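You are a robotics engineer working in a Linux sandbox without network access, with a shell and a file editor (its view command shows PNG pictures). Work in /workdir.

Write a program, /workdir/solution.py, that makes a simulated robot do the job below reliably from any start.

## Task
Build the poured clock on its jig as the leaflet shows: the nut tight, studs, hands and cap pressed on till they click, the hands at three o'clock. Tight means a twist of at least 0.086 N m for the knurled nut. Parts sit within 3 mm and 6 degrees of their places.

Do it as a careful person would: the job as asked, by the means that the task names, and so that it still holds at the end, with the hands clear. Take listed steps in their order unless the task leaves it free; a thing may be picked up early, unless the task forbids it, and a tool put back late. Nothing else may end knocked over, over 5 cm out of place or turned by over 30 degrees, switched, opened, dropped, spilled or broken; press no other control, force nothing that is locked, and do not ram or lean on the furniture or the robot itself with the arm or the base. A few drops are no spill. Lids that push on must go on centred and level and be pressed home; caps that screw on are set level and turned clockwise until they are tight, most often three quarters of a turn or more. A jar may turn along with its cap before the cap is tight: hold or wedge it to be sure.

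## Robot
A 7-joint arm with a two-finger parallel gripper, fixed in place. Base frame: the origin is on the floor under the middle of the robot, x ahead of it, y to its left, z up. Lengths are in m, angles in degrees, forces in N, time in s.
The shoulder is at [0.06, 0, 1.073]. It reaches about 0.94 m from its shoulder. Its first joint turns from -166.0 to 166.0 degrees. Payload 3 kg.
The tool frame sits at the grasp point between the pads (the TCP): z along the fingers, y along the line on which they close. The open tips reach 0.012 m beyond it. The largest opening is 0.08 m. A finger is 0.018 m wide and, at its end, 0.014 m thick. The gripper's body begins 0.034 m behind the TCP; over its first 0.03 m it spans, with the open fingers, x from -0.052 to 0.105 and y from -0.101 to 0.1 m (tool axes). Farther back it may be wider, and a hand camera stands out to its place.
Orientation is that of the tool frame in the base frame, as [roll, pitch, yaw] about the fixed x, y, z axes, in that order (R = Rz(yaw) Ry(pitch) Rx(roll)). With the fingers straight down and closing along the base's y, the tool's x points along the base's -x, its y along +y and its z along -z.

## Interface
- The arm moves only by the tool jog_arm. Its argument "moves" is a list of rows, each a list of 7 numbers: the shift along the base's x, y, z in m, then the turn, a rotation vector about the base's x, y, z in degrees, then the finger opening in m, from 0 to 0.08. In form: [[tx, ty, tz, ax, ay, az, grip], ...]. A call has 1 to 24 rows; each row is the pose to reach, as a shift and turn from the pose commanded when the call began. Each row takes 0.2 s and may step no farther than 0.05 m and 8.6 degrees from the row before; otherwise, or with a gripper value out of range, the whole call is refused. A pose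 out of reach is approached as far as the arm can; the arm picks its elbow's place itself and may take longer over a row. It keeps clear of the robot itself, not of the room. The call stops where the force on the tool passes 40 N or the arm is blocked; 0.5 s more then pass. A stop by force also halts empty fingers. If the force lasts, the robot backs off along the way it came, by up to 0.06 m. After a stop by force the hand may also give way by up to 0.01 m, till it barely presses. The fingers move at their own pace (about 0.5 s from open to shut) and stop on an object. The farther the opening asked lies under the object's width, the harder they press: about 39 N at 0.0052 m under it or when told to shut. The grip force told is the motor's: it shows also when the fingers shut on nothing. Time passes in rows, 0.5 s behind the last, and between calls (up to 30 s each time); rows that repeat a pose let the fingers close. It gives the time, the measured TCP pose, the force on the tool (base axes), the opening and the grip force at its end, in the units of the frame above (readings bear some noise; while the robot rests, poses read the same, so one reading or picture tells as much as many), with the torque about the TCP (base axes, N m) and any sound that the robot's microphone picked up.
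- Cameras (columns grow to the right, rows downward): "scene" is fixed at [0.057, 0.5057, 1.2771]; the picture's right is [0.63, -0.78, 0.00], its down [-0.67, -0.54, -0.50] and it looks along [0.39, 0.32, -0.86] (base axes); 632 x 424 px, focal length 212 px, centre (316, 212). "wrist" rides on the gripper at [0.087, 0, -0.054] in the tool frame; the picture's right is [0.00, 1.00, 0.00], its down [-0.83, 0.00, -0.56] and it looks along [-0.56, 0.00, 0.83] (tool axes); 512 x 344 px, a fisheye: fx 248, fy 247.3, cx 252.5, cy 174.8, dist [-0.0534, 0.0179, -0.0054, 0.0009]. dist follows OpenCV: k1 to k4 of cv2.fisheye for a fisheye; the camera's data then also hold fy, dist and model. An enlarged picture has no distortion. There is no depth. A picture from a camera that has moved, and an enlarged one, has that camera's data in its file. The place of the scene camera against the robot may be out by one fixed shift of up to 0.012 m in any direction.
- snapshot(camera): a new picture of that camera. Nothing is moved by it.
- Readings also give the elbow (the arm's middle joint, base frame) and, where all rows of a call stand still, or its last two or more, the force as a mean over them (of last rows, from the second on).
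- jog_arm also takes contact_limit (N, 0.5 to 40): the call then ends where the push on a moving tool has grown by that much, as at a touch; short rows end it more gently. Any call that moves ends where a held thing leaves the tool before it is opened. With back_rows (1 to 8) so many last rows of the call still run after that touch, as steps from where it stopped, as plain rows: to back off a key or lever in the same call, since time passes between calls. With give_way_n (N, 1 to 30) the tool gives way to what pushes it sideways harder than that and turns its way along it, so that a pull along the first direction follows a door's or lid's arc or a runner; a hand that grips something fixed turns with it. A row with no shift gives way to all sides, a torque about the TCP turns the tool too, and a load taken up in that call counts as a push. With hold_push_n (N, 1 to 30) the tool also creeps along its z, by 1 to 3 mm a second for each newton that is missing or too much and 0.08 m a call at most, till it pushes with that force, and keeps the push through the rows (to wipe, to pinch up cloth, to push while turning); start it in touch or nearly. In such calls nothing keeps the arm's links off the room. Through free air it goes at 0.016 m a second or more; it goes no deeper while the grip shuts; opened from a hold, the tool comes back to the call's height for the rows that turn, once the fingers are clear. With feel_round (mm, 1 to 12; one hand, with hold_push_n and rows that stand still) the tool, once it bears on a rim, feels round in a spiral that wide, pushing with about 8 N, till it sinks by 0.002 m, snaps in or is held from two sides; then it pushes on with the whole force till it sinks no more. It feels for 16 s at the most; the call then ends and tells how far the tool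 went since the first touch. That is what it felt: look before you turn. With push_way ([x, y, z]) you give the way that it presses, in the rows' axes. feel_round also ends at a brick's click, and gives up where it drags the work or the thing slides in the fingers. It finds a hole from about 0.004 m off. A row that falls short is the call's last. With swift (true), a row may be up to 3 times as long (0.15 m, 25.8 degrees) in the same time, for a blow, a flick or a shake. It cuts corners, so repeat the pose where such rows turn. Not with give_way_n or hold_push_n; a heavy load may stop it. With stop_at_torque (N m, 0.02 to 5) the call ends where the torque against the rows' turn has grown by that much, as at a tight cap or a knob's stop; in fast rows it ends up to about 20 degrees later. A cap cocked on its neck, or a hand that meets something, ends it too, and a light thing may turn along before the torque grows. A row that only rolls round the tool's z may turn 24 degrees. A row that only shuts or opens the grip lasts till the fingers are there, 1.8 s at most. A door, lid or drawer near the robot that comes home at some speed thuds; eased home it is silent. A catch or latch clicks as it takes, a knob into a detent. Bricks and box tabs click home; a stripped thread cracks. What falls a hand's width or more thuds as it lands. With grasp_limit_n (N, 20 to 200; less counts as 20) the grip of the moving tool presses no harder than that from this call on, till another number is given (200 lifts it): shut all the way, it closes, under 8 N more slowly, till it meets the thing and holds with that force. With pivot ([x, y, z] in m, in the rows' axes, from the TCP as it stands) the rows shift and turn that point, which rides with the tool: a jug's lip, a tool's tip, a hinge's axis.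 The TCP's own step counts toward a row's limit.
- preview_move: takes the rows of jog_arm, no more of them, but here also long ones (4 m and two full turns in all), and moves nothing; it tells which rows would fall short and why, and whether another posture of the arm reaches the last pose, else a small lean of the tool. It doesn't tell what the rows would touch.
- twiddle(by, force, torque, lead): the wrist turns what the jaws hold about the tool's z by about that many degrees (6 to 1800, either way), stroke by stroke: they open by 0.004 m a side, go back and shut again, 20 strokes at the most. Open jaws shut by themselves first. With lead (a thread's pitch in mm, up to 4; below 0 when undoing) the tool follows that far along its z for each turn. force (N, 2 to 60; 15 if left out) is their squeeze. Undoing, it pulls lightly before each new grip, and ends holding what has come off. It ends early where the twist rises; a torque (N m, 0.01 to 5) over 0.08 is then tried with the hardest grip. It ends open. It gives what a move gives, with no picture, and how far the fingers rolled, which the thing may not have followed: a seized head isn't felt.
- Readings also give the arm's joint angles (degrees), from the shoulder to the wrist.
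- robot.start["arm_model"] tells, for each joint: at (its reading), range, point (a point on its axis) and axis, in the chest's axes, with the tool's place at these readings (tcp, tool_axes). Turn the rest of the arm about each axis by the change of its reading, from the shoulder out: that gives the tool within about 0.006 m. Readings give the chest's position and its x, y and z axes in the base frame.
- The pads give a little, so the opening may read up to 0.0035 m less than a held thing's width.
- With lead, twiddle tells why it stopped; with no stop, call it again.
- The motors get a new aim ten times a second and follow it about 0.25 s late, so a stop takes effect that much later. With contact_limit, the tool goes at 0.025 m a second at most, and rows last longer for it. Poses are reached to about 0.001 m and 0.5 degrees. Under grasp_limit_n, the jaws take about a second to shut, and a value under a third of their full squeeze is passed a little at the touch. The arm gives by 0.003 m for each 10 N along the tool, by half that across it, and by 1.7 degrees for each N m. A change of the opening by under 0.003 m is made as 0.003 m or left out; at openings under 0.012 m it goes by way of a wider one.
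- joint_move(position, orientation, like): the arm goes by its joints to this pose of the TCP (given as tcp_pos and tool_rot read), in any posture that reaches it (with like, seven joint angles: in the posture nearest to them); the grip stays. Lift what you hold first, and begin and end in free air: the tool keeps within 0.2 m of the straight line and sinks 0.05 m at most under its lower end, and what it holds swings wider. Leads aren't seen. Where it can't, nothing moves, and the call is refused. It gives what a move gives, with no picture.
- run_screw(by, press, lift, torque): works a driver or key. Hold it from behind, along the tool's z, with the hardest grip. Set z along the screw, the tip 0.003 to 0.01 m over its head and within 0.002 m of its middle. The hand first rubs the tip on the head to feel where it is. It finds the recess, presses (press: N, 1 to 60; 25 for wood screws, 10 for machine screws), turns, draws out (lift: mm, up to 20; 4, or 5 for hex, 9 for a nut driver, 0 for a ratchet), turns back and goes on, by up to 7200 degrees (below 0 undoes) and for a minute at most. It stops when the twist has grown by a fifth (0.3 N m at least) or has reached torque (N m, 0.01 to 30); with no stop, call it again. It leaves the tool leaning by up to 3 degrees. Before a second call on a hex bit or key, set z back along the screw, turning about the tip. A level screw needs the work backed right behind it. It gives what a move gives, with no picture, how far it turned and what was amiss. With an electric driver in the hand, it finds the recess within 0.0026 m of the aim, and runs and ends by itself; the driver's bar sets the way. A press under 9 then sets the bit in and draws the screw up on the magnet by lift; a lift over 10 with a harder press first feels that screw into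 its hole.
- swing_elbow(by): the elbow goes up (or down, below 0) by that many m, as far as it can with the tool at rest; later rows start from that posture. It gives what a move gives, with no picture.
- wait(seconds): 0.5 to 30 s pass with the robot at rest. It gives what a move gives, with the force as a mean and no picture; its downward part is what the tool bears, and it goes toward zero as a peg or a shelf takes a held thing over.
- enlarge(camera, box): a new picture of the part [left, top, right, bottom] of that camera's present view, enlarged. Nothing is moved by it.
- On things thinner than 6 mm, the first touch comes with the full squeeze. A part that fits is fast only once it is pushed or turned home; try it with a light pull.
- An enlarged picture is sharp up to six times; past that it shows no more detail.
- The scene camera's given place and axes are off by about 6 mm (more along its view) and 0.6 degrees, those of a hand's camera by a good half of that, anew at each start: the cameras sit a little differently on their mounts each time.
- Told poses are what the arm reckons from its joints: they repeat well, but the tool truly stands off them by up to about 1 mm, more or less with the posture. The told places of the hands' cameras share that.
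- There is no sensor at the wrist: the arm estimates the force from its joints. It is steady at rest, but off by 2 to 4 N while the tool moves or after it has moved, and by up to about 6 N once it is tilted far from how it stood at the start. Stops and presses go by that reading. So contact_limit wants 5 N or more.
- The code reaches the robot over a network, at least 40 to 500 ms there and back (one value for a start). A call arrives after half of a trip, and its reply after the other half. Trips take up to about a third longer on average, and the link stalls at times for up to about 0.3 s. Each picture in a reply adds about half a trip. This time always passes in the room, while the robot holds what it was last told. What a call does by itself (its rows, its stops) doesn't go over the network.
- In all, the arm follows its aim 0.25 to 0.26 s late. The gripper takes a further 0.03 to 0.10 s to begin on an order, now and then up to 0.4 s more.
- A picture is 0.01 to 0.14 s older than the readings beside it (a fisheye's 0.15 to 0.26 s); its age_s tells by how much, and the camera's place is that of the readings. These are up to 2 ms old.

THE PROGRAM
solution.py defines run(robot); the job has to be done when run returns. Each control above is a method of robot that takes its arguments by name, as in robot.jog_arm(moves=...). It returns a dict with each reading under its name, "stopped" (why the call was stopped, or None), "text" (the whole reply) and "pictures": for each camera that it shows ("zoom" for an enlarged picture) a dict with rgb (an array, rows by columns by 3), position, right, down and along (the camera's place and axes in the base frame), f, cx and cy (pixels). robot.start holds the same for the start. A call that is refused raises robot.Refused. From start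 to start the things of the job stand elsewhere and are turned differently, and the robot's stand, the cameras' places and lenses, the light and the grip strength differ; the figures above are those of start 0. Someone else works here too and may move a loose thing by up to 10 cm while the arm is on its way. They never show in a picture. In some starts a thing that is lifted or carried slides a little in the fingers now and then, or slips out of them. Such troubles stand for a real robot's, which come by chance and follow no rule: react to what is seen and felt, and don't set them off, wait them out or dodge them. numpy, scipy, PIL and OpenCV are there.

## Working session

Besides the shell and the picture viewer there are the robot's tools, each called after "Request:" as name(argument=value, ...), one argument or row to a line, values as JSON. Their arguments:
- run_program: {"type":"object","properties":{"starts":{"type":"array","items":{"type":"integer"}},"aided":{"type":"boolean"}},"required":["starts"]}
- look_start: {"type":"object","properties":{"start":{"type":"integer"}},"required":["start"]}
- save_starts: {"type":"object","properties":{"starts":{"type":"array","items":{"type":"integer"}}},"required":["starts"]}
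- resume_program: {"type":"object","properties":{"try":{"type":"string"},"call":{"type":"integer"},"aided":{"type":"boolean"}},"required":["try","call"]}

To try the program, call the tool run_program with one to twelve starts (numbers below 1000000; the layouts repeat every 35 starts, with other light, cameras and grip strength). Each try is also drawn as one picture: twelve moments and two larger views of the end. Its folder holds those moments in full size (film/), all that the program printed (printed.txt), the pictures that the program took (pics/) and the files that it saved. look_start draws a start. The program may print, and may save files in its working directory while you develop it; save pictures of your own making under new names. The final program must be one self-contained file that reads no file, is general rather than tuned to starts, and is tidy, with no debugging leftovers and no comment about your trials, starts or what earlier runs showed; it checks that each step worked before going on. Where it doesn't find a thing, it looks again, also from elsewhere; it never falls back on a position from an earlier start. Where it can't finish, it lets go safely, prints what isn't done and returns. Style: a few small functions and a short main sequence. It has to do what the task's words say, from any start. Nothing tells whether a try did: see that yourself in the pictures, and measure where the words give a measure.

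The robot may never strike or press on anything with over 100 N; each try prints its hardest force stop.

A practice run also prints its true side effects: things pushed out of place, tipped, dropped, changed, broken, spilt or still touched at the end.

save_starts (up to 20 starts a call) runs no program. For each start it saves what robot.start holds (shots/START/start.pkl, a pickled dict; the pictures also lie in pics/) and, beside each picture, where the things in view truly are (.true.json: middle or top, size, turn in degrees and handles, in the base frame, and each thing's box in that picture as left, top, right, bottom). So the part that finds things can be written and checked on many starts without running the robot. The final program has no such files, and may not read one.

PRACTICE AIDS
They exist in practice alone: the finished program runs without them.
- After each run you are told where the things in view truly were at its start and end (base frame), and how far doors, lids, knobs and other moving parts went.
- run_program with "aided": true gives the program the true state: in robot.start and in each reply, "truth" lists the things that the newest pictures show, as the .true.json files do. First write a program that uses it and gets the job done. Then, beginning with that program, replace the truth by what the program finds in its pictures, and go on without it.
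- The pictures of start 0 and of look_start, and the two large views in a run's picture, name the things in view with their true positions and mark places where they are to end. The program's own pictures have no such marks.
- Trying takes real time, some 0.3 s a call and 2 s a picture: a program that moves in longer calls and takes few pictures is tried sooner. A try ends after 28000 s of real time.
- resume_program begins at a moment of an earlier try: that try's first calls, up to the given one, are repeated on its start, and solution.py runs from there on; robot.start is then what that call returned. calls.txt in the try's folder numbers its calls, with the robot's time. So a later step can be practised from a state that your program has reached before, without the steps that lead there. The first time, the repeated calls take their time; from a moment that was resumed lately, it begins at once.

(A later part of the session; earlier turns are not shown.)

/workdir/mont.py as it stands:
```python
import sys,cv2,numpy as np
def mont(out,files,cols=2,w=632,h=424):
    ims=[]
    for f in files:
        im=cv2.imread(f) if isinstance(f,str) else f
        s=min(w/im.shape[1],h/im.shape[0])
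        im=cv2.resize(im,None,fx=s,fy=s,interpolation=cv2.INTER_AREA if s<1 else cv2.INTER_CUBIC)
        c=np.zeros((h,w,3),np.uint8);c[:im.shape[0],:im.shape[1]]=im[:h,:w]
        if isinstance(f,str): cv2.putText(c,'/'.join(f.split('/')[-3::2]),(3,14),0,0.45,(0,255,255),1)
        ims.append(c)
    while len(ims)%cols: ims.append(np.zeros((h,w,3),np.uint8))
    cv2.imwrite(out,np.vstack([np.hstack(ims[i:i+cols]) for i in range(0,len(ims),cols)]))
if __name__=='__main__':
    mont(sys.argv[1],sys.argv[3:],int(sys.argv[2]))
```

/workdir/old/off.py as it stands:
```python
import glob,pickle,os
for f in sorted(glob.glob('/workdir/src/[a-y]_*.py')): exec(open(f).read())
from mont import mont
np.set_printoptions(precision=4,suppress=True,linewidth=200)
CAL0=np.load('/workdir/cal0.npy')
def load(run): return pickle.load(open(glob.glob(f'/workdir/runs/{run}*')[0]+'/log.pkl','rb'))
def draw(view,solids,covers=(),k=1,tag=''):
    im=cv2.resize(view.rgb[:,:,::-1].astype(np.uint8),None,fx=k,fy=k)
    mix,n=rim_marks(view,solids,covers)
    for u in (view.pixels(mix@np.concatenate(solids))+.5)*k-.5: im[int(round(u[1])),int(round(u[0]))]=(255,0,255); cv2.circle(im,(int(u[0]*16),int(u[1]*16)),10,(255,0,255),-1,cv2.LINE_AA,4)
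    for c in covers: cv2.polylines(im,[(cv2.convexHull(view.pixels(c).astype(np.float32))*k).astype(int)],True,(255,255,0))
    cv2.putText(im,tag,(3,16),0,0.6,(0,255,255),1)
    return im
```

```bash
cd /workdir && cat src/e_handle.py
```

```text
# ---------------------------------------------------------------- taking and placing

PLAY = 0.008


def awkwardness(tool, opening, obstacles):
    """How badly a pose of the tool suits the room round it and the arm."""
    near = obstacles[(flat(obstacles - tool.pos) < 0.2) & (obstacles[:, 2] > tool.pos[2] - TIPS - 0.0005)]
    crowding = np.maximum(0.005 - clearances(tool, opening, near), 0).sum()
    lowness = max(0.765 - (tool @ [[0.112, 0, -0.042], [0, -0.102, -0.035], [0, 0.102, -0.035]])[:, 2].min(), 0)
    twist = wrist_turn(tool)
    return 1000 * (crowding + 5 * lowness + max(overreach(tool), 0)) + 3 * (twist / 135) ** 8 + abs(twist + 60) / 200


def choose_grip(bench, part, goals):
    """The tool's pose in the part's frame, and the width there, that suit best where it lies and at one of its goals."""
    obstacles, options = np.concatenate([bench.arm.obstacles(), clutter(bench, part)]), []
    obstacles = obstacles[flat(obstacles - part.pose.pos) < 0.2]
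    for (turn, width, tips), pitch in product(part.kind.grips, (0, -8, 8, -16, 16)):
        middle = Pose(tips, tool_axes(turn, pitch)) @ Pose([0, 0, -TIPS])
        later = min(awkwardness(goal @ middle, 0, obstacles[:0]) for goal in goals[::3])
        askew = abs(pitch) / 8 + 60 * abs((part.pose @ middle).axes[2, 1]) + 100 * tips[2] + 300 * abs(width - part.kind.width)
        for shift in (0, -0.005, 0.005):
            grip = middle @ Pose([shift, 0, 0])
            dip = max(tips[2] - 0.001 - (grip @ [[-0.009, 0, TIPS], [0.009, 0, TIPS]])[:, 2].min(), 0)
            cost = awkwardness(part.pose @ (grip + dip * UP), width + PLAY, obstacles) + 300 * abs(shift) + 1000 * dip
            options.append((cost + later + askew, grip + dip * UP, width))
    return min(options, key=lambda option: option[0])[1:]


def safe_height(bench, tool):
    """The least height at which the tool in this pose, and the held part, clear what stands on the table."""
    points, kind, part = bench.arm.obstacles(), bench.held.kind, tool @ bench.held.hold
    under = points[flat(points - part.pos) < kind.size + 0.015, 2].max(initial=REST_TOP)
    tool += (under + 0.008 - (part @ kind.corners)[:, 2].min()) * UP
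    while not bench.arm.is_clear(tool, bench.held.width):
        tool += 0.005 * UP
    return tool.pos[2]


def ferry(bench, goal):
    """Carries the held part gently and no higher than need be, and ends in this pose of the tool."""
    arm = bench.arm
    poses = [arm.aim] + path(arm.aim, goal, 0.015, True)
    rows = np.arange(len(poses))
    ramps = 0.015 * np.maximum(np.abs(rows - rows[:, None]) - 1, 0)
    heights = np.max([safe_height(bench, pose) for pose in poses] - ramps, axis=1)
    poses = [Pose(at_height(pose.pos, z), pose.axes) for pose, z in zip(poses, heights)]
    arm.go(path(arm.aim, poses[0], 0.02) + poses[1:] + path(poses[-1], goal, 0.01), arm.grip)


def take(bench, part, grip, width):
    """Grips a part after a last look at it, and lifts it."""
    arm, kind = bench.arm, part.kind
    arm.travel(part.pose @ grip + 0.045 * UP, width + PLAY)
    view = bench.eye.zoom(part.pose.pos, kind.size + 0.008)
    pose, _ = fit([*part.views, view], kind, part.pose, SPREAD, (0.0015, 0.0008))
    if fit([view], kind, pose, SPREAD / 4, [0.001])[1] < 0.3:
        raise Trouble('it is no longer where it was')
    pose = Pose(pose.pos, turned(0, 0, pose.yaw - part.pose.yaw) @ part.pose.axes)
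    if arm.sink(pose @ grip) > max(0.0025, -(grip @ [0, 0, TIPS])[2]):
        reach = (width + PLAY) / 2 + 0.007
        arm.things[tuple(arm.pose.pos)] = arm.pose @ block((-0.005, 0.005), (-reach, reach), [TIPS])
        raise Trouble('the fingers met something')
    arm.follow([(arm.aim, max(width - 0.0005, kind.squeeze + 0.0035))] + [(arm.aim, kind.squeeze)] * 3)
    hold = arm.pose.inverse() @ pose
    bench.held = Record(kind=kind, width=width, hold=Pose(hold.pos * [1, 0, 1], hold.axes), home=arm.aim)
    arm.rise(safe_height(bench, arm.aim))
    check_grip(bench)


def is_held(bench):
    arm, width, kind = bench.arm, bench.held.width, bench.held.kind
    least = max(min(width, kind.width) - 0.0045, kind.squeeze + 0.0007)
    return least < arm.opening < width + 0.002 and 'left the tool' not in str(arm.reply['stopped'])


def check_grip(bench):
    if not is_held(bench):
        raise Trouble('it is not in the fingers')


def take_aim(bench, goal, place):
    """Finds how the part sits in the fingers now, and where the place's mark is; gives the tool's pose for the goal."""
    held, tool = bench.held, bench.arm.pose
    check_grip(bench)
    view = bench.eye.zoom(tool @ held.hold.pos - 0.008 * UP, held.kind.size + 0.016)
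    pose, quality = fit([view], held.kind, view.tool @ held.hold, [0.0006, 0.0006, 0.002, 1.5, 1.5, 3])
    if quality > 0.4:
        held.hold = view.tool.inverse() @ pose
    if place.mark:
        mark, quality = fit([view], place.mark, Pose(at_height(goal.pos, place.rim)), [0.002, 0.002, 0, 0, 0, 0])
        goal = Pose(at_height(mark.pos, goal.pos[2]), goal.axes) if quality > 0.6 else goal
    return goal @ held.hold.inverse()


def destination(goals, rim, snug, mark=None):
    """Where a part goes: its possible poses, the height that it has to pass, and what shows at that height."""
    return Record(goals=goals, rim=rim, snug=snug, mark=mark)


def lower(bench, place):
    """Lowers the held part into the handiest goal; gives the tool's pose for that goal."""
    arm, held = bench.arm, bench.held
    goal = min(place.goals, key=lambda goal: awkwardness(goal @ held.hold.inverse(), held.width + PLAY, arm.obstacles()))
    over = (place.rim + 0.003 - (goal @ held.kind.corners)[:, 2].min()) * UP
    ferry(bench, goal @ held.hold.inverse() + over + 0.012 * UP)
    for attempt in range(4):
        tool = take_aim(bench, goal, place)
        arm.move(tool + over, step=0.005, rest=1)
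        arm.settle()
        if arm.sink(tool, 6) < place.snug:
            return tool
        if attempt or not place.mark:
            arm.follow([(arm.aim, arm.grip)] * 3, hold_push_n=9, feel_round=2 + attempt / 2, push_way=[0, 0, -1])
            tool = Pose(at_height(arm.pose.pos, tool.pos[2]), tool.axes)
            if arm.pose.pos[2] < tool.pos[2] or arm.sink(tool, 6) < place.snug:
                return tool
        arm.rise(tool.pos[2] + over[2] + 0.012)
    raise Trouble('it did not find its way in')


def release(bench):
    bench.arm.set_grip(bench.held.width + PLAY)
    bench.held = None


def carry(bench, part, place):
    """Takes a part and lowers it into a place, still held."""
    take(bench, part, *choose_grip(bench, part, place.goals))
    bench.arm.heard = ''
    return lower(bench, place)


def stand_up(bench, part):
    """Lays a fallen part in the open, takes it with a tipped hand and tips that back; a stud goes into the rack.

    One that stands on its head is only laid on its side. Gives where the part is put."""
    spot, heading = open_spot(bench), bench.jig.yaw + 75
    racked = part.kind.tipped < 180 and 'stud' in part.kind.name
    foot = free_rack_hole(bench) - 0.005 * UP if racked else spot
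    carry(bench, part, destination([level(spot - part.kind.bottom * UP, heading)], TABLE, 0.02))
    release(bench)
    laid = examine(bench, part.kind, spot + 0.015 * UP)
    if laid and laid.kind.tipped == part.kind.tipped == 180:
        laid.pose = level(laid.pose.pos, heading)
    elif not laid or laid.kind.tipped % 180 == 0 or part.kind.tipped == 180 or abs(wrap(laid.pose.yaw - heading)) > 35:
        return spot + 0.015 * UP
    kind, heel = laid.kind, -0.002 if laid.kind.tipped == 180 else -0.0045
    take(bench, laid, Pose([heel, 0, kind.bottom], tool_axes(180, 47)) @ Pose([0.009, 0, -TIPS]), kind.width)
    goal = level(foot, bench.jig.yaw - 90) @ Pose([0.0007, 0, 0], turned(0, min(kind.tipped, 73), 0)) @ Pose(-kind.foot)
    lower(bench, destination([goal], foot[2] + 0.005, 0.003 if racked else 0.02))
    release(bench)
    return at_height(foot, 0.755)


def put_in(bench, kind, place):
    """Finds a part of this kind and lowers it into its place, still held."""
    part = find(bench, kind, place.goals[0].pos)
    for _ in range(3):
        if part and part.kind.tipped:
            part = examine(bench, kind, stand_up(bench, part))
    if not part or part.kind.tipped:
        raise Trouble('it did not stay upright')
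    return carry(bench, part, place)


def clicked(arm):
    return arm.heard.rfind('snap') > arm.heard.rfind('pop')


def press(arm, tool):
    """Presses ever harder toward this pose of the tool until something snaps or slides, then eases off."""
    for depth in np.arange(1, 7) * 0.003:
        if clicked(arm) or arm.reply['force'][2] > 26 or arm.pose.pos[2] < tool.pos[2] - 0.0015:
            break
        arm.move(tool + -depth * UP, step=0.0012, contact_limit=32)
    arm.move(Pose(at_height(tool.pos, arm.pose.pos[2]), tool.axes))
    return clicked(arm)


def touch(bench, point, opening, force=6):
    """Sets the fingertips, this far apart, down on what lies under a point; gives how far over the point that is."""
    arm = bench.arm
    tool = within_reach(Pose(point + (TIPS + bench.sag) * UP, tool_axes(attitude(arm.aim)[2])), point)
    arm.move(raised(arm.aim, tool.pos[2] + 0.014))
    arm.move(raised(tool, arm.aim.pos[2]))
    arm.set_grip(opening)
    arm.sink(tool + -0.004 * UP, force)
    return arm.pose.pos[2] - tool.pos[2]


def let_go(bench):
    """Puts back what is still in the fingers, notes where the work was left, and lifts the hand clear."""
    arm = bench.arm
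    if bench.held and is_held(bench):
        with suppress(Trouble):
            ferry(bench, bench.held.home + 0.02 * UP)
            arm.sink(bench.held.home)
    bench.held, bench.left_at = None, arm.pose.pos
    arm.set_grip(min(max(arm.opening + PLAY, 0.02), 0.08))
    arm.rise()


def persist(bench, step, *details):
    """Does a step, and after trouble does it again from its start."""
    bench.left_at = None
    for _ in range(5):
        try:
            return step(bench, *details)
        except Trouble as trouble:
            print(f'{step.__name__}: {trouble}')
            let_go(bench)
    raise Trouble(f'{step.__name__} failed again and again')
```

```bash
cd /workdir && cat src/f_steps.py; cat x_drop.py; cat devlib.py; cat lg.sh; cat rs.py
```

```text
# ---------------------------------------------------------------- the steps

def any_turn(point):
    return [Pose(point, axes) for axes in all_round(15)]


def look_round(bench):
    """Finds the jig and the leaflet, and sets the camera right."""
    find_jig(bench)
    for spot in SPOTS:
        bench.survey(spot)
    find_leaflet(bench)
    calibrate(bench)
    measure_jig(bench)
    for _, movement in max((bench.sightings(spot, MOVEMENT)[:1] for spot in SPOTS), key=lambda found: [score for score, _ in found]):
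        bench.arm.things['movement'] = movement @ np.concatenate([grid((-0.03, 0.03), (-0.03, 0.03), 0.002, 0.006).reshape(-1, 3), disc(0.008, 0.043)])


def seat_movement(bench):
    """Its top then tells by how much the fingertips stand lower here than the arm reckons."""
    arm, top = bench.arm, bench.jig + CASE_TOP * UP
    arm.things.pop('movement', None)
    put_in(bench, MOVEMENT, destination([bench.jig + MOVEMENT.seat * UP], NEST_TOP, MOVEMENT.snug))
    release(bench)
    sag = touch(bench, top.pos, 0.014)
    views = bench.stereo(top.pos + 0.025 * UP, 0.03)
    spindle, quality = fit(views, SPINDLE, top, [0.002, 0.002, 0.003, 0.01, 0.01, 0.01], (0.002, 0.001, 0.0006))
    if quality < 0.4 or spindle.apart(top)[0] > 0.003 or abs(sag) > 0.0025:
        raise Trouble('it is not down in the nest')
    bench.spindle, bench.sag = at_height(spindle.pos, 0), sag
    arm.things['spindle'] = bench.spindle + disc(0.002, SPINDLE_TOP)
    bench.fitted.append(bench.spindle)


def stud_in_the_way(bench):
    """A loose stud that the face would cover or hem in, or None."""
    for spot in SPOTS[0], SPOTS[3]:
        bench.survey(spot)
        seen = [(score, kind, pose.pos) for kind in (GOLD_STUD, WHITE_STUD) for score, pose in bench.sightings(spot, kind)]
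        for score, kind, point in sorted(seen, key=lambda sighting: -sighting[0]):
            distance = flat(point - bench.spindle)
            if score > 0.56 and 0.03 < distance < 0.16 and not (distance > 0.11 and on_wood(bench.surveys[spot], point)):
                part = examine(bench, kind, point)
                if part:
                    return part


def clear_studs(bench):
    for _ in range(12):
        part = stud_in_the_way(bench)
        if not part:
            return
        if part.kind.tipped:
            stand_up(bench, part)
        else:
            carry(bench, part, destination(any_turn(free_rack_hole(bench) + 0.005 * UP), RACK_TOP, 0.003))
            release(bench)


def washer_is_on(bench, kind):
    return abs(touch(bench, at_height(bench.spindle, kind.seat + kind.top), 0.012)) < 0.001


def put_washer(bench, kind):
    """A washer that left the fingers over the spindle may have fallen into its place."""
    if bench.left_at is not None and flat(bench.left_at - bench.spindle) < 0.02 and washer_is_on(bench, kind):
        return
    put_in(bench, kind, destination(any_turn(at_height(bench.spindle, kind.seat + 0.003)), SPINDLE_TOP, kind.snug))
    release(bench)
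    if not washer_is_on(bench, kind):
        raise Trouble('it does not lie on its seat')


def scoop(face, lift, slope, opening):
    """The tool on its side, its lower finger under the face's tip, which it has tipped up by lift degrees."""
    edge = face @ ([0, 0.04, -0.008] - turned(-lift, 0, 0) @ [0, 0.131, 0])
    return Pose(edge, tool_axes(face.yaw + 180, 0, 90 - slope)) @ Pose([0, -opening / 2, 0.008])


def guide(arm, steps, trail):
    """Follows steps and adds them to a trail; where the hand is held up, it goes back along the whole trail."""
    trail += steps
    if not arm.follow(steps):
        here = np.argmin([pose.apart(arm.pose)[0] for pose, _ in trail])
        arm.follow([(pose, arm.grip) for pose in path(arm.aim, trail[here][0], 0.005)] + trail[here::-1])
        raise Trouble('the hand was held up')


def take_face(bench):
    """Slips a finger under the face's tip, tips it up on its rest and pinches it; gives the hand's trail."""
    arm, face, trail = bench.arm, find_face(bench), []
    face = ring_pose([bench.look(face.pos, 0.075, height=0.2, lean=5, pitch=15)], face)
    face = level(at_height(face.pos, REST_TOP + 0.008), face.yaw)
    under = scoop(face, 0, 48, 0.05) + -0.0015 * UP
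    before = under + -0.045 * face.axes[:, 1]
    aside = max(wrap(face.yaw + 150 - bearing(before.pos - SHOULDER)), 0)
    arm.travel(Pose(before.pos + 0.12 * UP, tool_axes(face.yaw + 180 - aside, 0, 55)), 0.05)
    if not (arm.move(before + 0.1 * UP) and arm.move(before, step=0.005, contact_limit=8)):
        raise Trouble('the hand met something')
    guide(arm, [(pose, 0.05) for pose in path(before, under, 0.005) + [under] * 2], trail)
    tipping = [*np.linspace((0, 48, 0.05), (8, 42, 0.04), 9), *np.linspace((8, 42, 0.04), (12, 37, 0.028), 7)]
    guide(arm, [(scoop(face, *state), state[2]) for state in tipping] + [(scoop(face, 12, 37, 0.02), 0.0)] * 6, trail)
    guide(arm, [(scoop(face, *state), 0.0) for state in np.linspace((12, 37, 0.02), (22, 25, 0.009), 11)], trail)
    lifted = Pose(at_height(arm.aim.pos, 0.875), tool_axes(face.yaw + 180, 0, 80))
    guide(arm, [(pose, 0.0) for pose in path(arm.aim, lifted, 0.008) + [lifted]], trail)
    if arm.opening < 0.003:
        raise Trouble('it is not in the fingers')
    return trail


def face_in_hand(bench):
    """The pose of the face's middle in the tool's frame, from its outline seen edge on."""
    views = [bench.eye.enlarge(box) for box in ([192, 0, 312, 110], [192, 220, 312, 340])]
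    middle = Pose([0, 0.083, 0])
    outline = kind('face', BLACK, [middle @ np.concatenate(HALVES) + 0.004 * UP])
    pinch, quality = fit(views, outline, views[0].tool @ Pose(axes=turned(90, 0, 0)),
                         [0.002, 0.004, 0.001, 1, 1, 5], (0.006, 0.003, 0.001, 0.0006))
    return views[0].tool.inverse() @ pinch @ middle


def lay_face(bench):
    """Threads the face onto the spindle, sloping as the hand needs it, and lets its tip down by opening."""
    def tool(z, slope):
        return Pose(at_height(bench.spindle, z), jig.axes @ turned(-slope, 0, 0)) @ hold.inverse()

    arm, jig, hold = bench.arm, bench.jig, Pose([0, 0, 0.083], turned(90, 0, 0))
    trail = take_face(bench)
    guide(arm, [(pose, 0.0) for pose in path(arm.aim, tool(0.846, 10), 0.02) + [tool(0.846, 10)]], trail)
    hold = face_in_hand(bench)
    guide(arm, [(pose, 0.0) for pose in path(arm.aim, tool(0.828, 10), 0.005) + [tool(0.828, 10)]], trail)
    threading = [*np.linspace((0.828, 10), (0.824, 10), 4), *np.linspace((0.824, 10), (0.8065, 16), 14)]
    guide(arm, [(tool(*state), 0.0) for state in threading], trail)
    arm.follow([(arm.aim, opening) for opening in (0.012, 0.012, 0.016, 0.02, 0.02, *np.linspace(0.024, 0.06, 10), 0.06)])
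    arm.follow([(pose, 0.08) for pose in path(arm.aim, arm.aim + -0.045 * jig.axes[:, 1], 0.004)])
    arm.rise(0.92)
    arm.things['face'] = face_points(level(at_height(bench.spindle, FACE_TOP), jig.yaw))


def measure_face(bench):
    goal = level(at_height(bench.spindle, FACE_TOP), bench.jig.yaw)
    face = ring_pose([bench.look(goal.pos, 0.07, turn=turn) for turn in (0, 90)], goal)
    if flat(face.pos - goal.pos) > 0.003 or face.apart(goal)[1] > 6 or face.tilt() > 1.2:
        raise Trouble('the face does not lie on the jig as it should')
    bench.face = level(at_height(face.pos, 0), face.yaw)


def seat_face(bench):
    """Presses the face down over the bush with a fingertip on either side of the spindle."""
    arm, top = bench.arm, at_height(bench.spindle, FACE_TOP)
    arm.travel(Pose(top + 0.05 * UP, tool_axes(bench.jig.yaw + 180)), 0.016)
    for width in (2, 3, 4):
        if touch(bench, top, 0.016, 10) < 0.001:
            break
        arm.follow([(arm.aim, arm.grip)] * 3, hold_push_n=12, feel_round=width, push_way=[0, 0, -1])
    measure_face(bench)


def twiddle(bench, by, torque):
    """Turns the nut from a centred grip; tells whether it met this twist."""
    arm = bench.arm
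    arm.move(Pose(at_height(bench.spindle, 0.8015), tool_axes(attitude(arm.aim)[2])), step=0.003, rest=1)
    reply = arm.robot.twiddle(by=by, force=15, lead=1.25, torque=torque)
    arm.read(reply)
    arm.aim, arm.grip, arm.rests = arm.pose, NUT.width + 0.012, 0
    arm.set_grip(arm.grip)
    arm.unwind()
    return 'twist' in str(reply['stopped'])


def start_nut(bench):
    seat = at_height(bench.spindle, NUT.seat)
    put_in(bench, NUT, destination(any_turn(seat + 0.0075 * UP), SPINDLE_TOP, NUT.snug))
    release(bench)


def find_nut(bench):
    """The nut's middle, once it is down on the washer."""
    seat = Pose(at_height(bench.spindle, NUT.seat))
    nut, quality = fit(bench.stereo(seat.pos, 0.025), NUT, seat, SPREAD)
    if quality < 0.4 or nut.pos[2] > NUT.seat + 0.002:
        raise Trouble('the nut is not down')
    return nut.pos


def tighten_nut(bench):
    bench.arm.travel(Pose(at_height(bench.spindle, 0.83), tool_axes(bearing(bench.spindle - SHOULDER) + 45)), 0.032)
    bench.arm.unwind()
    if not all(any(twiddle(bench, by, torque) for _ in range(5)) for by, torque in ((720, 0.12), (90, 0.2), (90, 0.2))):
        raise Trouble('it does not get tight')
    find_nut(bench)


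def press_on(bench, kind, place, part=None):
    """Fits a part that is pressed on till it clicks; if the grip is too weak for that, the fingertips do it."""
    arm, top = bench.arm, place.goals[0].pos + kind.top * UP
    press(arm, carry(bench, part, place) if part else put_in(bench, kind, place))
    release(bench)
    if not clicked(arm):
        height = touch(bench, top, 0.007 if kind.holes else 0.0)
        if height > kind.snug or not (press(arm, arm.aim + -height * UP) or touch(bench, top, arm.grip) < 0.0009):
            raise Trouble(f'the {kind.name} does not click')


def set_stud(bench, hour):
    kind = WHITE_STUD if hour % 3 else GOLD_STUD
    seat = bench.face @ HOURS[hour] + kind.seat * UP
    press_on(bench, kind, destination(any_turn(seat), FACE_TOP, kind.snug, RING))
    bench.arm.things[hour] = seat + disc(kind.width / 2, kind.top)[::3]
    bench.fitted.append(seat)


def measure_dial(bench):
    """The work has some play in the jig, so the spindle and the hours are found anew."""
    bench.spindle = at_height(find_nut(bench), 0)
    guess = level(at_height(bench.spindle, WHITE_STUD.seat), bench.face.yaw)
    studs, quality = fit([bench.look(guess.pos, 0.07)], WHITE_STUDS, guess, SPREAD, (0.004, 0.002, 0.001, 0.0006))
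    if quality < 0.4:
        raise Trouble('the studs do not show where they should')
    bench.face = level(bench.spindle, studs.yaw)


def on_spindle(bench, kind, goal, turns):
    """The part that sits on the spindle, turned from its goal by one of these angles, or None."""
    views = bench.stereo(goal.pos, kind.size + 0.015)
    fits = [fit(views, kind, goal.nudged([0, 0, z, 0, 0, turn]), SPREAD) for z, turn in product((0, 0.005), turns)]
    pose, quality = max(fits, key=lambda found: found[1])
    if quality > 0.6 and flat(pose.pos - goal.pos) < 0.003:
        return Record(kind=kind, pose=level(pose.pos, pose.yaw), views=views)


def crown(bench, kind, hour=None):
    """Presses a hand or the cap onto the spindle; one that sits there amiss is pulled off and fitted anew."""
    goal = bench.face @ level(kind.seat * UP, bearing(HOURS[hour or 0]))
    goals, turns = ([goal], range(-40, 41, 8)) if hour else (any_turn(goal.pos), [0])
    amiss = bench.left_at is not None and on_spindle(bench, kind, goal, turns)
    press_on(bench, kind, destination(goals, SPINDLE_TOP, kind.snug), amiss)
    part = on_spindle(bench, kind, goal, turns)
    if not part or part.pose.apart(goal)[0] > 0.003 or part.pose.apart(goal)[1] > 3:
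        raise Trouble(f'the {kind.name} does not sit as it should')
    bench.face = level(at_height(part.pose.pos, 0), bench.face.yaw)


STEPS = [('the look round', look_round),
         ('the movement', seat_movement),
         ('clearing the jig', clear_studs),
         ('the rubber washer', put_washer, RUBBER),
         ('the face', lay_face),
         ('seating the face', seat_face),
         ('the brass washer', put_washer, BRASS),
         ('the nut', start_nut),
         ('tightening the nut', tighten_nut),
         ('finding the holes', measure_face),
         *[(f'the stud at {hour}', set_stud, hour) for hour in (12, 3, 6, 9, 1, 2, 4, 5, 7, 8, 10, 11)],
         ('finding the spindle', measure_dial),
         ('the hour hand', crown, HOUR_HAND, 3),
         ('the minute hand', crown, MINUTE_HAND, 12),
         ('the cap', crown, CAP)]


def run(robot):
    bench = Bench(robot)
    for done, (name, *step) in enumerate(STEPS):
        try:
            persist(bench, *step)
        except (Trouble, robot.Refused) as trouble:
            print(f'Stopped at {name}: {trouble}. Not done:', ', '.join(left[0] for left in STEPS[done:]))
            break
    with suppress(Trouble, robot.Refused):
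        let_go(bench)
        bench.arm.rise(0.95)

# ---- drop test: parts are let fall in transit
import random
DROP=Record(todo=None,now=None,rng=None)
def _ferry_before(b,goal):
    if DROP.todo is None:
        seed=int(abs(b.jig.pos[0]*1e5)+abs(b.jig.pos[1]*1e6)); r=DROP.rng=random.Random(seed)
        DROP.todo=['white stud','white stud','gold stud']+r.choice([['rubber washer'],['brass washer'],['nut'],['brass washer','nut'],['movement','rubber washer']])+r.sample(['hour hand','minute hand','cap'],2)
        say('drops',DROP.todo)
    who=sys._getframe(2).f_code.co_name; stack=[f.name for f in traceback.extract_stack()]
    if who=='lower' and b.held.kind.name in DROP.todo and not b.held.kind.tipped and 'clear_studs' not in stack and b.left_at is None and not DEV.__dict__.get('dropped'):
        DROP.todo.remove(b.held.kind.name); DROP.now=b; DEV.dropped=True
_wrap('ferry',before=_ferry_before)
_persist=persist
def persist(b,step,*d):
    DEV.dropped=False
    try: return _persist(b,step,*d)
    except Trouble as t:
        if step.__name__=='set_stud' or (step.__name__=='crown' and d[0] is not HOUR_HAND): print('GAVE UP',t)
        else: raise
_go=Arm.go
def _go2(s,poses,grip):
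    b=DROP.now
    if b is None: return _go(s,poses,grip)
    DROP.now=None; k=DROP.rng.randrange(2,max(len(poses)-1,3)); w=b.held.width+0.005
    steps=[(p,w if k<=i<k+4 else grip) for i,p in enumerate(poses+poses[-1:]*4)]
    say('DROP',b.held.kind.name,'at',np.round(b.jig.inverse()@poses[k].pos,3),'base',np.round(poses[k].pos,3))
    s.follow(steps); s.follow([(s.aim,grip)]*4); s.settle()
Arm.go=_go2
_find=find
def find(b,kind,goal):
    DEV.lost=getattr(DEV,'lost',0)
    if DEV.lost>=2: DEV.lost=2; raise Trouble('(skipped search)') if DEV.lostkind is kind else None or StopIteration
    return _find(b,kind,goal)
def find(b,kind,goal):
    lost=DEV.__dict__.setdefault('lost',{})
    if lost.get(kind.name,0)>=1: raise Trouble('(skipped search)')
    try: return _find(b,kind,goal)
    except Trouble: lost[kind.name]=1; raise
STEPS[:]=[s for s in STEPS if not(s[1].__name__=='set_stud' and s[2] not in (12,3,1,4,8,10))]
WHITE_STUDS=kind('studs',WHITE,[WHITE_STUD.solids[0]+HOURS[h] for h in (1,4,8,10)])


# ================= development hooks
import pickle,sys,traceback,time
T0=time.time()
np.set_printoptions(precision=4,suppress=True,linewidth=200)
DEV=Record(step=0,n=0,pic=0,t=0,truth=[],bench=None,views=[])
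KNOWN={'time_s','tcp_pos','tool_rot','force','moment','opening','grip_force','joint angles','elbow','stopped','text','pictures','truth','mean force','chest position','chest axes',"joints allow a turn about the tool's z of",'arm_model','stops so far'}
_print=print
def say(*a):
    with open('log.txt','a') as f: _print(f'[{DEV.n} {DEV.t:.0f}]',*a,*([f'real {time.time()-T0:.0f} cpu {time.process_time():.0f}'] if a[0] in('==','end') else []),file=f)
def print(*a): say('!!',*a); _print(f'[{DEV.n}]',' '.join(map(str,a))[:110])
class Spy:
    def __init__(s,robot): 
        s._r=robot; s.start=dict(robot.start); s.Refused=robot.Refused
        if 'wrist' not in s.start.get('pictures',{}): s.start['pictures']=robot.snapshot(camera='wrist')['pictures']
        s.start.setdefault('arm_model',{'range':[0]*6+[[-209,119]]})
    def __getattr__(s,k):
        f=getattr(s._r,k)
        def g(**kw):
            r=f(**kw); DEV.n+=1; DEV.t=r.get('time_s',DEV.t)
            if r.get('truth') is not None: DEV.truth=r['truth']
            x={k:v for k,v in r.items() if k not in KNOWN and not k.startswith('stopped in')}
            if k not in('snapshot','enlarge') and (r['stopped'] or x or kw.get('contact_limit',0)>30): say('   #',k,r.get('tcp_pos'),'F',r.get('force'),'w',r.get('opening'),(r['stopped'] or '').replace('the force on the tool changed by as much as was asked','touch')[:70],x or '')
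            return r
        return g
def _wrap(name,before=None,after=None):
    f=globals()[name]
    def g(*a,**k):
        if before: before(*a,**k)
        r=f(*a,**k)
        if after: after(r,*a,**k)
        return r
    g.__name__=name; globals()[name]=g
_enl=Eye.enlarge
def _enlarge(s,box):
    v=_enl(s,box); DEV.pic+=1; v.n=DEV.pic; fr=sys._getframe(1); names=[]
    while fr and len(names)<3:
        if fr.f_code.co_name not in('g','zoom','look','stereo','<listcomp>','persist'): names.append(fr.f_code.co_name)
        fr=fr.f_back
    p=dict(v.picture); p['rgb']=cv2.imencode('.jpg',p['rgb'],[cv2.IMWRITE_JPEG_QUALITY,95,cv2.IMWRITE_JPEG_SAMPLING_FACTOR,cv2.IMWRITE_JPEG_SAMPLING_FACTOR_444])[1]
    with open('views.pkl','ab') as f: pickle.dump(dict(n=v.n,call=DEV.n,tag='/'.join(names),picture=p,camera=(v.camera.pos,v.camera.axes),tool=(v.tool.pos,v.tool.axes),table=v.table,truth=DEV.truth),f)
    return v
Eye.enlarge=_enlarge
def _truth(kind,pose):
    c=[x for x in DEV.truth if kind.name.split()[0] in x['name'] and kind.name.split()[-1] in x['name'] and flat(np.array(x['centre'])-pose.pos)<0.04]
    if not c: return ''
    x=min(c,key=lambda x:flat(np.array(x['centre'])-pose.pos)); return f"| true {np.round((np.array(x['centre'])-pose.pos)*1e3,1)} yaw {x['yaw']} tilt {x['tilt']} z {x['foot_top_z']}"
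def _fit(r,views,kind,guess,*a):
    who=sys._getframe(2).f_code.co_name
    if who.startswith('<') or who=='best_fit': return
    d=guess.inverse()@r[0]
    with open('fits.pkl','ab') as f: pickle.dump(dict(who=who,views=[v.n for v in views],kind=kind.name,solids=kind.solids,guess=(guess.pos,guess.axes),pose=(r[0].pos,r[0].axes),q=r[1]),f)
    say('  fit',who,kind.name+(f'({kind.tipped})' if kind.tipped else ''),[v.n for v in views],r[0].pos,f'yaw {r[0].yaw:.1f} tilt {r[0].tilt():.1f} q {r[1]:.2f} moved',np.round((r[0].pos-guess.pos)*1e3,1),f'{guess.apart(r[0])[1]:.1f}',_truth(kind,r[0]))
_wrap('fit',after=_fit)
def _best(r,views,kind,guess):
    if r[1]<0.55: return
    with open('fits.pkl','ab') as f: pickle.dump(dict(who='examine',views=[v.n for v in views],kind=kind.name,solids=kind.solids,guess=(guess.pos,guess.axes),pose=(r[0].pos,r[0].axes),q=r[1]),f)
    say('  fit examine',kind.name,kind.tipped,[v.n for v in views],r[0].pos,f'yaw {r[0].yaw:.1f} tilt {r[0].tilt():.1f} q {r[1]:.2f}',_truth(kind,r[0]))
_wrap('best_fit',after=_best)
def _grip(r,bench,part,goals):
    g,w=r; t=part.pose@g
    say('  grip at',np.round(bench.jig.inverse()@part.pose.pos,3),'yaw',round(wrap(attitude(t)[2]-bench.jig.yaw-90)),'lean',round(flat(attitude(t))),'shift',round(g.inverse().pos[0]*1e3),'tips',round((g@[0,0,TIPS])[2]*1e3,1),'w',round(w,4),'clear',np.round(clearances(t,w+PLAY,np.array([p for p in np.concatenate([bench.arm.obstacles(),clutter(bench,part)]) if p[2]>t.pos[2]-TIPS-0.0005]))*1e3),'over',round(overreach(t)*1e3))
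_wrap('choose_grip',after=_grip)
_wrap('take_aim',after=lambda r,b,*a:say('  held',b.held.hold.pos*1e3,'w',b.arm.opening,b.arm.reply['grip_force'],'aim-pose',(b.arm.aim.pos-b.arm.pose.pos)*1e3,[round(x) for x in b.arm.reply['joint angles']]))
_wrap('lower',after=lambda r,b,*a:say('  lowered: tool-goal',(b.arm.pose.pos-r.pos)*1e3,'F',b.arm.reply['force']))
_wrap('press',after=lambda r,arm,t:say('  pressed',r,(arm.pose.pos-t.pos)*1e3))
_wrap('touch',after=lambda r,*a:say('  touch',round(r*1e3,1)))
_wrap('on_spindle',after=lambda r,b,k,g,t:say('  on_spindle',k.name,r and ((r.pose.pos-g.pos)*1e3,round(wrap(r.pose.yaw-g.yaw),1),round(fit(r.views,k,r.pose,SPREAD)[1],2),_truth(k,r.pose))))
_wrap('calibrate',after=lambda r,b:say('  mount',(b.eye.told.inverse()@b.eye.mount).pos*1e3,b.eye.told.apart(b.eye.mount)[1]))
_wrap('find_leaflet',after=lambda r,b:say('  leaflet',b.jig.inverse()@b.arm.things['leaflet'][[0,125]]))
_wrap('guide',after=lambda r,arm,*a:say('  guide',[round(x) for x in arm.reply['joint angles']],arm.reply['force'],arm.opening))
def _state(b):
    S=lambda p:None if p is None else (p.pos.tolist(),p.axes.tolist())
    with open('states.pkl','ab') as f: pickle.dump(dict(call=DEV.n,jig=S(b.jig),face=S(b.face),spindle=b.spindle,mount=S(b.eye.mount),told=S(b.eye.told),table=b.eye.table,things=b.arm.things,fitted=b.fitted,sag=b.sag,step=DEV.step),f)
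for _n in ('look_round','clear_studs','stand_up','seat_movement','put_washer','lay_face','seat_face','measure_face','start_nut','tighten_nut','set_stud','measure_dial','crown'):
    _wrap(_n,before=lambda b,*a,_n=_n:(say('==',_n,*[getattr(x,'name',x if isinstance(x,int) else '') for x in a]),_state(b)))
def _relink():
    for i,s in enumerate(STEPS): STEPS[i]=tuple(globals()[x.__name__] if callable(x) else x for x in s)
_relink()
_run=run
def run(robot):
    try: _run(Spy(robot))
    except Exception: traceback.print_exc(file=sys.stdout)
    say('end')
#!/bin/sh
# condensed log
d=$(ls -d runs/$1 runs/$1_* 2>/dev/null | head -1); f=$d/log.txt; [ -f $f ] || f=$d/printed.txt
grep -v "fit take .* \[[0-9]*\] \|fit free_rack" $f | sed -e 's/moved \[[^]]*\] [0-9.]*//; s/; the commanded pose.*//; s/  */ /g; s/jog_arm //; s/stopped in //' | cut -c1-${2:-150}
# rs.py RUN call stepname  -> x_res.py : restores the bench at that call and goes on from that step
import sys,pickle,base64
exec(open('/workdir/off.py').read())
R=Run(sys.argv[1]); call=int(sys.argv[2]); st=[s for s in R.states if s['call']<=call][-1]
L=lambda x: x.tolist() if isinstance(x,np.ndarray) else x
st={k:L(v) for k,v in st.items()}
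st['things']={k:np.round(v,4).tolist() for k,v in st['things'].items() if k!='leaflet'}|{'leaflet':np.round(st['things']['leaflet'],4).tolist()}
st['fitted']=[L(x) for x in st.get('fitted',([st['spindle']] if st['spindle'] is not None else [])+[np.mean(v,0) for k,v in st['things'].items() if isinstance(k,int)])]
import zlib
blob=base64.b64encode(zlib.compress(pickle.dumps(st,2))).decode()
open('/workdir/x_res.py','w').write(f'''
import base64,zlib
def restore(b):
    st=pickle.loads(zlib.decompress(base64.b64decode("{blob}")))
    P=lambda p:None if p is None else Pose(p[0],np.array(p[1]))
    b.jig,b.face,b.eye.mount,b.eye.told=P(st['jig']),P(st['face']),P(st['mount']),P(st['told'])
    b.spindle=None if st['spindle'] is None else np.array(st['spindle']); b.eye.table=np.array(st['table'],np.float32)
    b.arm.things={{k:np.array(v) for k,v in st['things'].items()}}; b.fitted=[np.array(x) for x in st['fitted']]
    DEV.n={call}; b.sag=st.get('sag',0.0)
    for spot in SPOTS: b.survey(spot)
STEPS[:]=[('restore',restore)]+STEPS[[s[0] for s in STEPS].index({sys.argv[3]!r}):]
''')
print('state of call',st['call'])
```

```bash
cd /workdir && cat off.py sv.py; ls runs | tail -30; ./lg.sh 033_start51 200 | awk -F'[][ ]' '$2>=85' | head -90
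```

```text
import glob,pickle,os,time
for f in sorted(glob.glob('/workdir/src/[a-y]_*.py')): exec(compile(open(f).read(),f,'exec'))
from mont import mont
np.set_printoptions(precision=4,suppress=True,linewidth=200)
def rundir(run): return sorted(glob.glob(f'/workdir/runs/{run}*'),key=len)[0]
def load(run): return pickle.load(open(rundir(run)+'/log.pkl','rb'))
MOUNT0=Pose([0.0866,0,-0.0536],Rotation.from_matrix(np.array([[0.0, -0.827, -0.5622], [1.0, 0.0, 0.0], [0.0, -0.5622, 0.827]])).as_matrix())
def oldview(c,mount=MOUNT0,table=None):
    tool=camera_pose(c)@MOUNT0.inverse(); v=View(c,tool@mount,table); v.tool=tool; return v
def draw(view,kind=None,pose=None,k=1,tag=''):
    im=cv2.resize(view.picture['rgb'][:,:,::-1].astype(np.uint8),None,fx=k,fy=k)
    if kind and pose:
        S=[pose@s for s in kind.solids]; mix,n=outline(view,S)
        for u in (view.pixels(mix@np.concatenate(S))+.5)*k-.5: cv2.circle(im,(int(u[0]*16),int(u[1]*16)),14,(255,0,255),-1,cv2.LINE_AA,4)
    cv2.putText(im,tag,(3,20),0,0.7,(0,255,255),2)
    return im
def classes(view):
    t=view.image.transpose(2,0,1)
    im=GOLD.share(*t)[...,None]*[0,220,255]+WHITE.share(*t)[...,None]*[255,255,255]+BLACK.share(*t)[...,None]*[255,60,0]+WOOD.share(*t)[...,None]*[0,0,140]
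    return np.clip(im,0,255).astype(np.uint8)
def unpickle(path):
    if not os.path.exists(path): return []
    out=[]
    with open(path,'rb') as f:
        while True:
            try: out.append(pickle.load(f))
            except EOFError: return out
class Run:
    def __init__(s,name):
        s.dir=rundir(name); s.raw={v['n']:v for v in unpickle(s.dir+'/views.pkl')}; s.fits=unpickle(s.dir+'/fits.pkl'); s.states=unpickle(s.dir+'/states.pkl')
    def view(s,n):
        r=s.raw[n]; p=dict(r['picture']); p['rgb']=cv2.imdecode(p['rgb'],1); v=View(p,Pose(*r['camera']),r['table']); v.tool=Pose(*r['tool']); v.n=n; v.truth=r['truth']; v.tag=r['tag']; return v
    def bench(s,k=-1):
        st=s.states[k]; P=lambda p:None if p is None else Pose(p[0],np.array(p[1]))
        b=Bench.__new__(Bench); b.arm=Arm.__new__(Arm); b.arm.things=st['things']; b.jig=P(st['jig']); b.face=P(st['face']); b.spindle=st['spindle']; b.surveys={}; b.eye=Record(mount=P(st['mount']),told=P(st['told'])); return b
    def pic(s,n):
        v=s.view(n); fs=[f for f in s.fits if n in f['views']]
        if not fs: return draw(v,tag=f'{n} {v.tag[:22]}')
        f=fs[-1]; return draw(v,Record(solids=f['solids']),Pose(*f['pose']),tag=f"{n} {f['who'][:14]} {f['q']:.2f}")
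def sheet(ims,cols=4,size=400,name='m'):
    ims=[cv2.copyMakeBorder(i,0,max(i.shape[:2])-i.shape[0],0,max(i.shape[:2])-i.shape[1],0) for i in ims]
    ims=[cv2.resize(i,(size,size),interpolation=cv2.INTER_AREA) for i in ims]
    while len(ims)%cols: ims.append(ims[0]*0)
    cv2.imwrite(f'/workdir/pics/{name}.png',np.vstack([np.hstack(ims[i:i+cols]) for i in range(0,len(ims),cols)]))
# sv.py cols size RUN:n,n,n RUN:n-n ...
import sys
exec(open('/workdir/off.py').read())
ims=[]
for a in sys.argv[3:]:
    r,ns=a.split(':'); R=Run(r)
    for x in ns.split(','):
        lo,_,hi=x.partition('-')
        ims+=[R.pic(n) for n in range(int(lo),int(hi or lo)+1)]
sheet(ims,int(sys.argv[1]),int(sys.argv[2]))
030_start6
030_start7
030_start8
030_start9
031_start3
031_start9
032_start0
032_start1
032_start10
032_start11
032_start13
032_start14
032_start17
032_start2
032_start4
032_start6
032_start7
032_start8
033_start37
033_start40
033_start42
033_start43
033_start45
033_start46
033_start47
033_start49
033_start50
033_start51
033_start53
033_start54
[88 120] fit examine white stud 0 [33, 34] [0.7075 0.1994 0.751 ] yaw -0.1 tilt 0.0 q 1.00 | true [ 0.5 0.6 -3. ] yaw 58.0 tilt 0 z [0.74, 0.756]
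[94 126] grip at [0.051 0.122 0.751] yaw 0 lean 0 shift 0 tips -1.5 w 0.012 clear [23. 20. 26. 23. 61.] over -106
[96 130] fit take white stud [33, 34, 38] [0.7075 0.1995 0.7511] yaw 0.3 tilt 0.7 q 1.00 | true [ 0.5 0.5 -3.1] yaw 58.0 tilt 0 z [0.74, 0.756]
[102 143] fit take_aim white stud [39] [ 0.4781 -0.0067 0.7814] yaw -15.1 tilt 0.1 q 0.77 | true [-0.1 0.7 -3.4] yaw 43.0 tilt 0 z [0.77, 0.786]
[102 143] held [-0.1828 -0.2065 9.96 ] w 0.0111 21.0 aim-pose [ 0.2938 0.0364 -0.2921] [-6, 16, 4, 152, -5, 12, 18]
[104 146] lowered: tool-goal [-0.3928 -0.2211 0.2404] F [1.7, -1.0, 0.1]
[110 154] == put_washer rubber washer real 219 cpu 13
[116 161] fit examine rubber washer 0 [43, 44] [ 0.4191 -0.0632 0.7581] yaw 0.1 tilt 0.0 q 1.00 | true [-0.1 0.2 -0.1] yaw 89.0 tilt 0 z [0.757, 0.76]
[116 161] grip at [ 0.313 -0.166 0.758] yaw -30 lean 0 shift 0 tips -3.0 w 0.028 clear [199. 185. 129. 206. 141.] over -411
[118 163] fit take rubber washer [43, 44, 45] [ 0.4189 -0.0632 0.7581] yaw 0.5 tilt 0.2 q 1.00 | true [ 0.1 0.2 -0.1] yaw 89.0 tilt 0 z [0.757, 0.76]
[121 170] DROP rubber washer at [ 0.079 -0.042 0.799] base [0.543 0.172 0.799]
[124 178] !! put_washer: it is not in the fingers
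[126 181] == put_washer rubber washer real 254 cpu 15
[130 188] # [0.5853, 0.25, 0.7862] F [1.0, -0.7, 0.6] w 0.0124 row 18: touch
[130 188] touch -3.2
[143 202] fit examine rubber washer 0 [50, 51] [0.5599 0.1471 0.741 ] yaw 0.2 tilt 0.0 q 0.97 | true [ 0.1 -0.1 -0. ] yaw 62.0 tilt 0 z [0.74, 0.743]
[143 202] grip at [ 0.103 -0.025 0.741] yaw 90 lean 0 shift 0 tips -3.0 w 0.028 clear [-7. 6. 10. 17. 41.] over -257
[145 207] fit take rubber washer [50, 51, 52] [0.5599 0.1472 0.7415] yaw 0.5 tilt 0.1 q 0.95 | true [ 0.1 -0.2 -0.5] yaw 62.0 tilt 0 z [0.74, 0.743]
[146 210] # [0.5602, 0.1473, 0.7594] F [1.6, 0.1, -0.5] w 0.0364 row 11: touch
[146 210] !! put_washer: the fingers met something
[148 213] == put_washer rubber washer real 296 cpu 16
[156 223] fit examine rubber washer 0 [55, 56] [0.5599 0.1471 0.7408] yaw 0.2 tilt 0.0 q 0.97 | true [ 0.1 -0.1 0.2] yaw 62.0 tilt 0 z [0.74, 0.743]
[156 223] grip at [ 0.103 -0.025 0.741] yaw 90 lean 0 shift 0 tips -3.0 w 0.028 clear [-7. 6. 9. 16. 41.] over -257
[158 229] fit take rubber washer [55, 56, 57] [0.5598 0.1471 0.7411] yaw 0.4 tilt 0.3 q 0.96 | true [ 0.2 -0.1 -0.1] yaw 62.0 tilt 0 z [0.74, 0.743]
[159 232] # [0.5603, 0.1469, 0.7592] F [0.3, -0.4, -0.3] w 0.0364 row 11: touch
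[159 232] !! put_washer: the fingers met something
[161 236] == put_washer rubber washer real 334 cpu 18
[169 245] fit examine rubber washer 0 [60, 61] [0.5597 0.1472 0.7414] yaw -0.3 tilt 0.0 q 0.97 | true [ 0.3 -0.2 -0.4] yaw 62.0 tilt 0 z [0.74, 0.743]
[169 245] grip at [ 0.103 -0.025 0.741] yaw 90 lean 0 shift 0 tips -3.0 w 0.028 clear [-7. 6. 10. 17. 41.] over -257
[171 249] fit take rubber washer [60, 61, 62] [0.5597 0.1473 0.7415] yaw -0.3 tilt 0.4 q 0.96 | true [ 0.3 -0.3 -0.5] yaw 62.0 tilt 0 z [0.74, 0.743]
[172 252] # [0.5598, 0.148, 0.7594] F [-0.3, 1.0, 2.2] w 0.0364 row 10: touch
[172 252] !! put_washer: the fingers met something
[174 255] == put_washer rubber washer real 370 cpu 20
[182 264] fit examine rubber washer 0 [65, 66] [0.5597 0.1473 0.7413] yaw 0.0 tilt 0.0 q 0.97 | true [ 0.3 -0.3 -0.3] yaw 62.0 tilt 0 z [0.74, 0.743]
[182 264] grip at [ 0.103 -0.025 0.741] yaw 90 lean 0 shift 0 tips -3.0 w 0.028 clear [-7. 6. 10. 17. 41.] over -257
[184 269] fit take rubber washer [65, 66, 67] [0.5597 0.1472 0.7409] yaw 0.2 tilt 0.1 q 0.97 | true [ 0.3 -0.2 0.1] yaw 62.0 tilt 0 z [0.74, 0.743]
[185 272] # [0.56, 0.1472, 0.7594] F [0.7, 0.4, -3.2] w 0.0364 row 10: the force on the tool passed its limit at 40 N (the 
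[185 272] !! put_washer: the fingers met something
[187 275] !! Stopped at the rubber washer: put_washer failed again and again. Not done: the rubber washer, the face, seating the face, the brass washer, the nut, tightening the nut, finding the holes,
[189 278] end real 398 cpu 21
```

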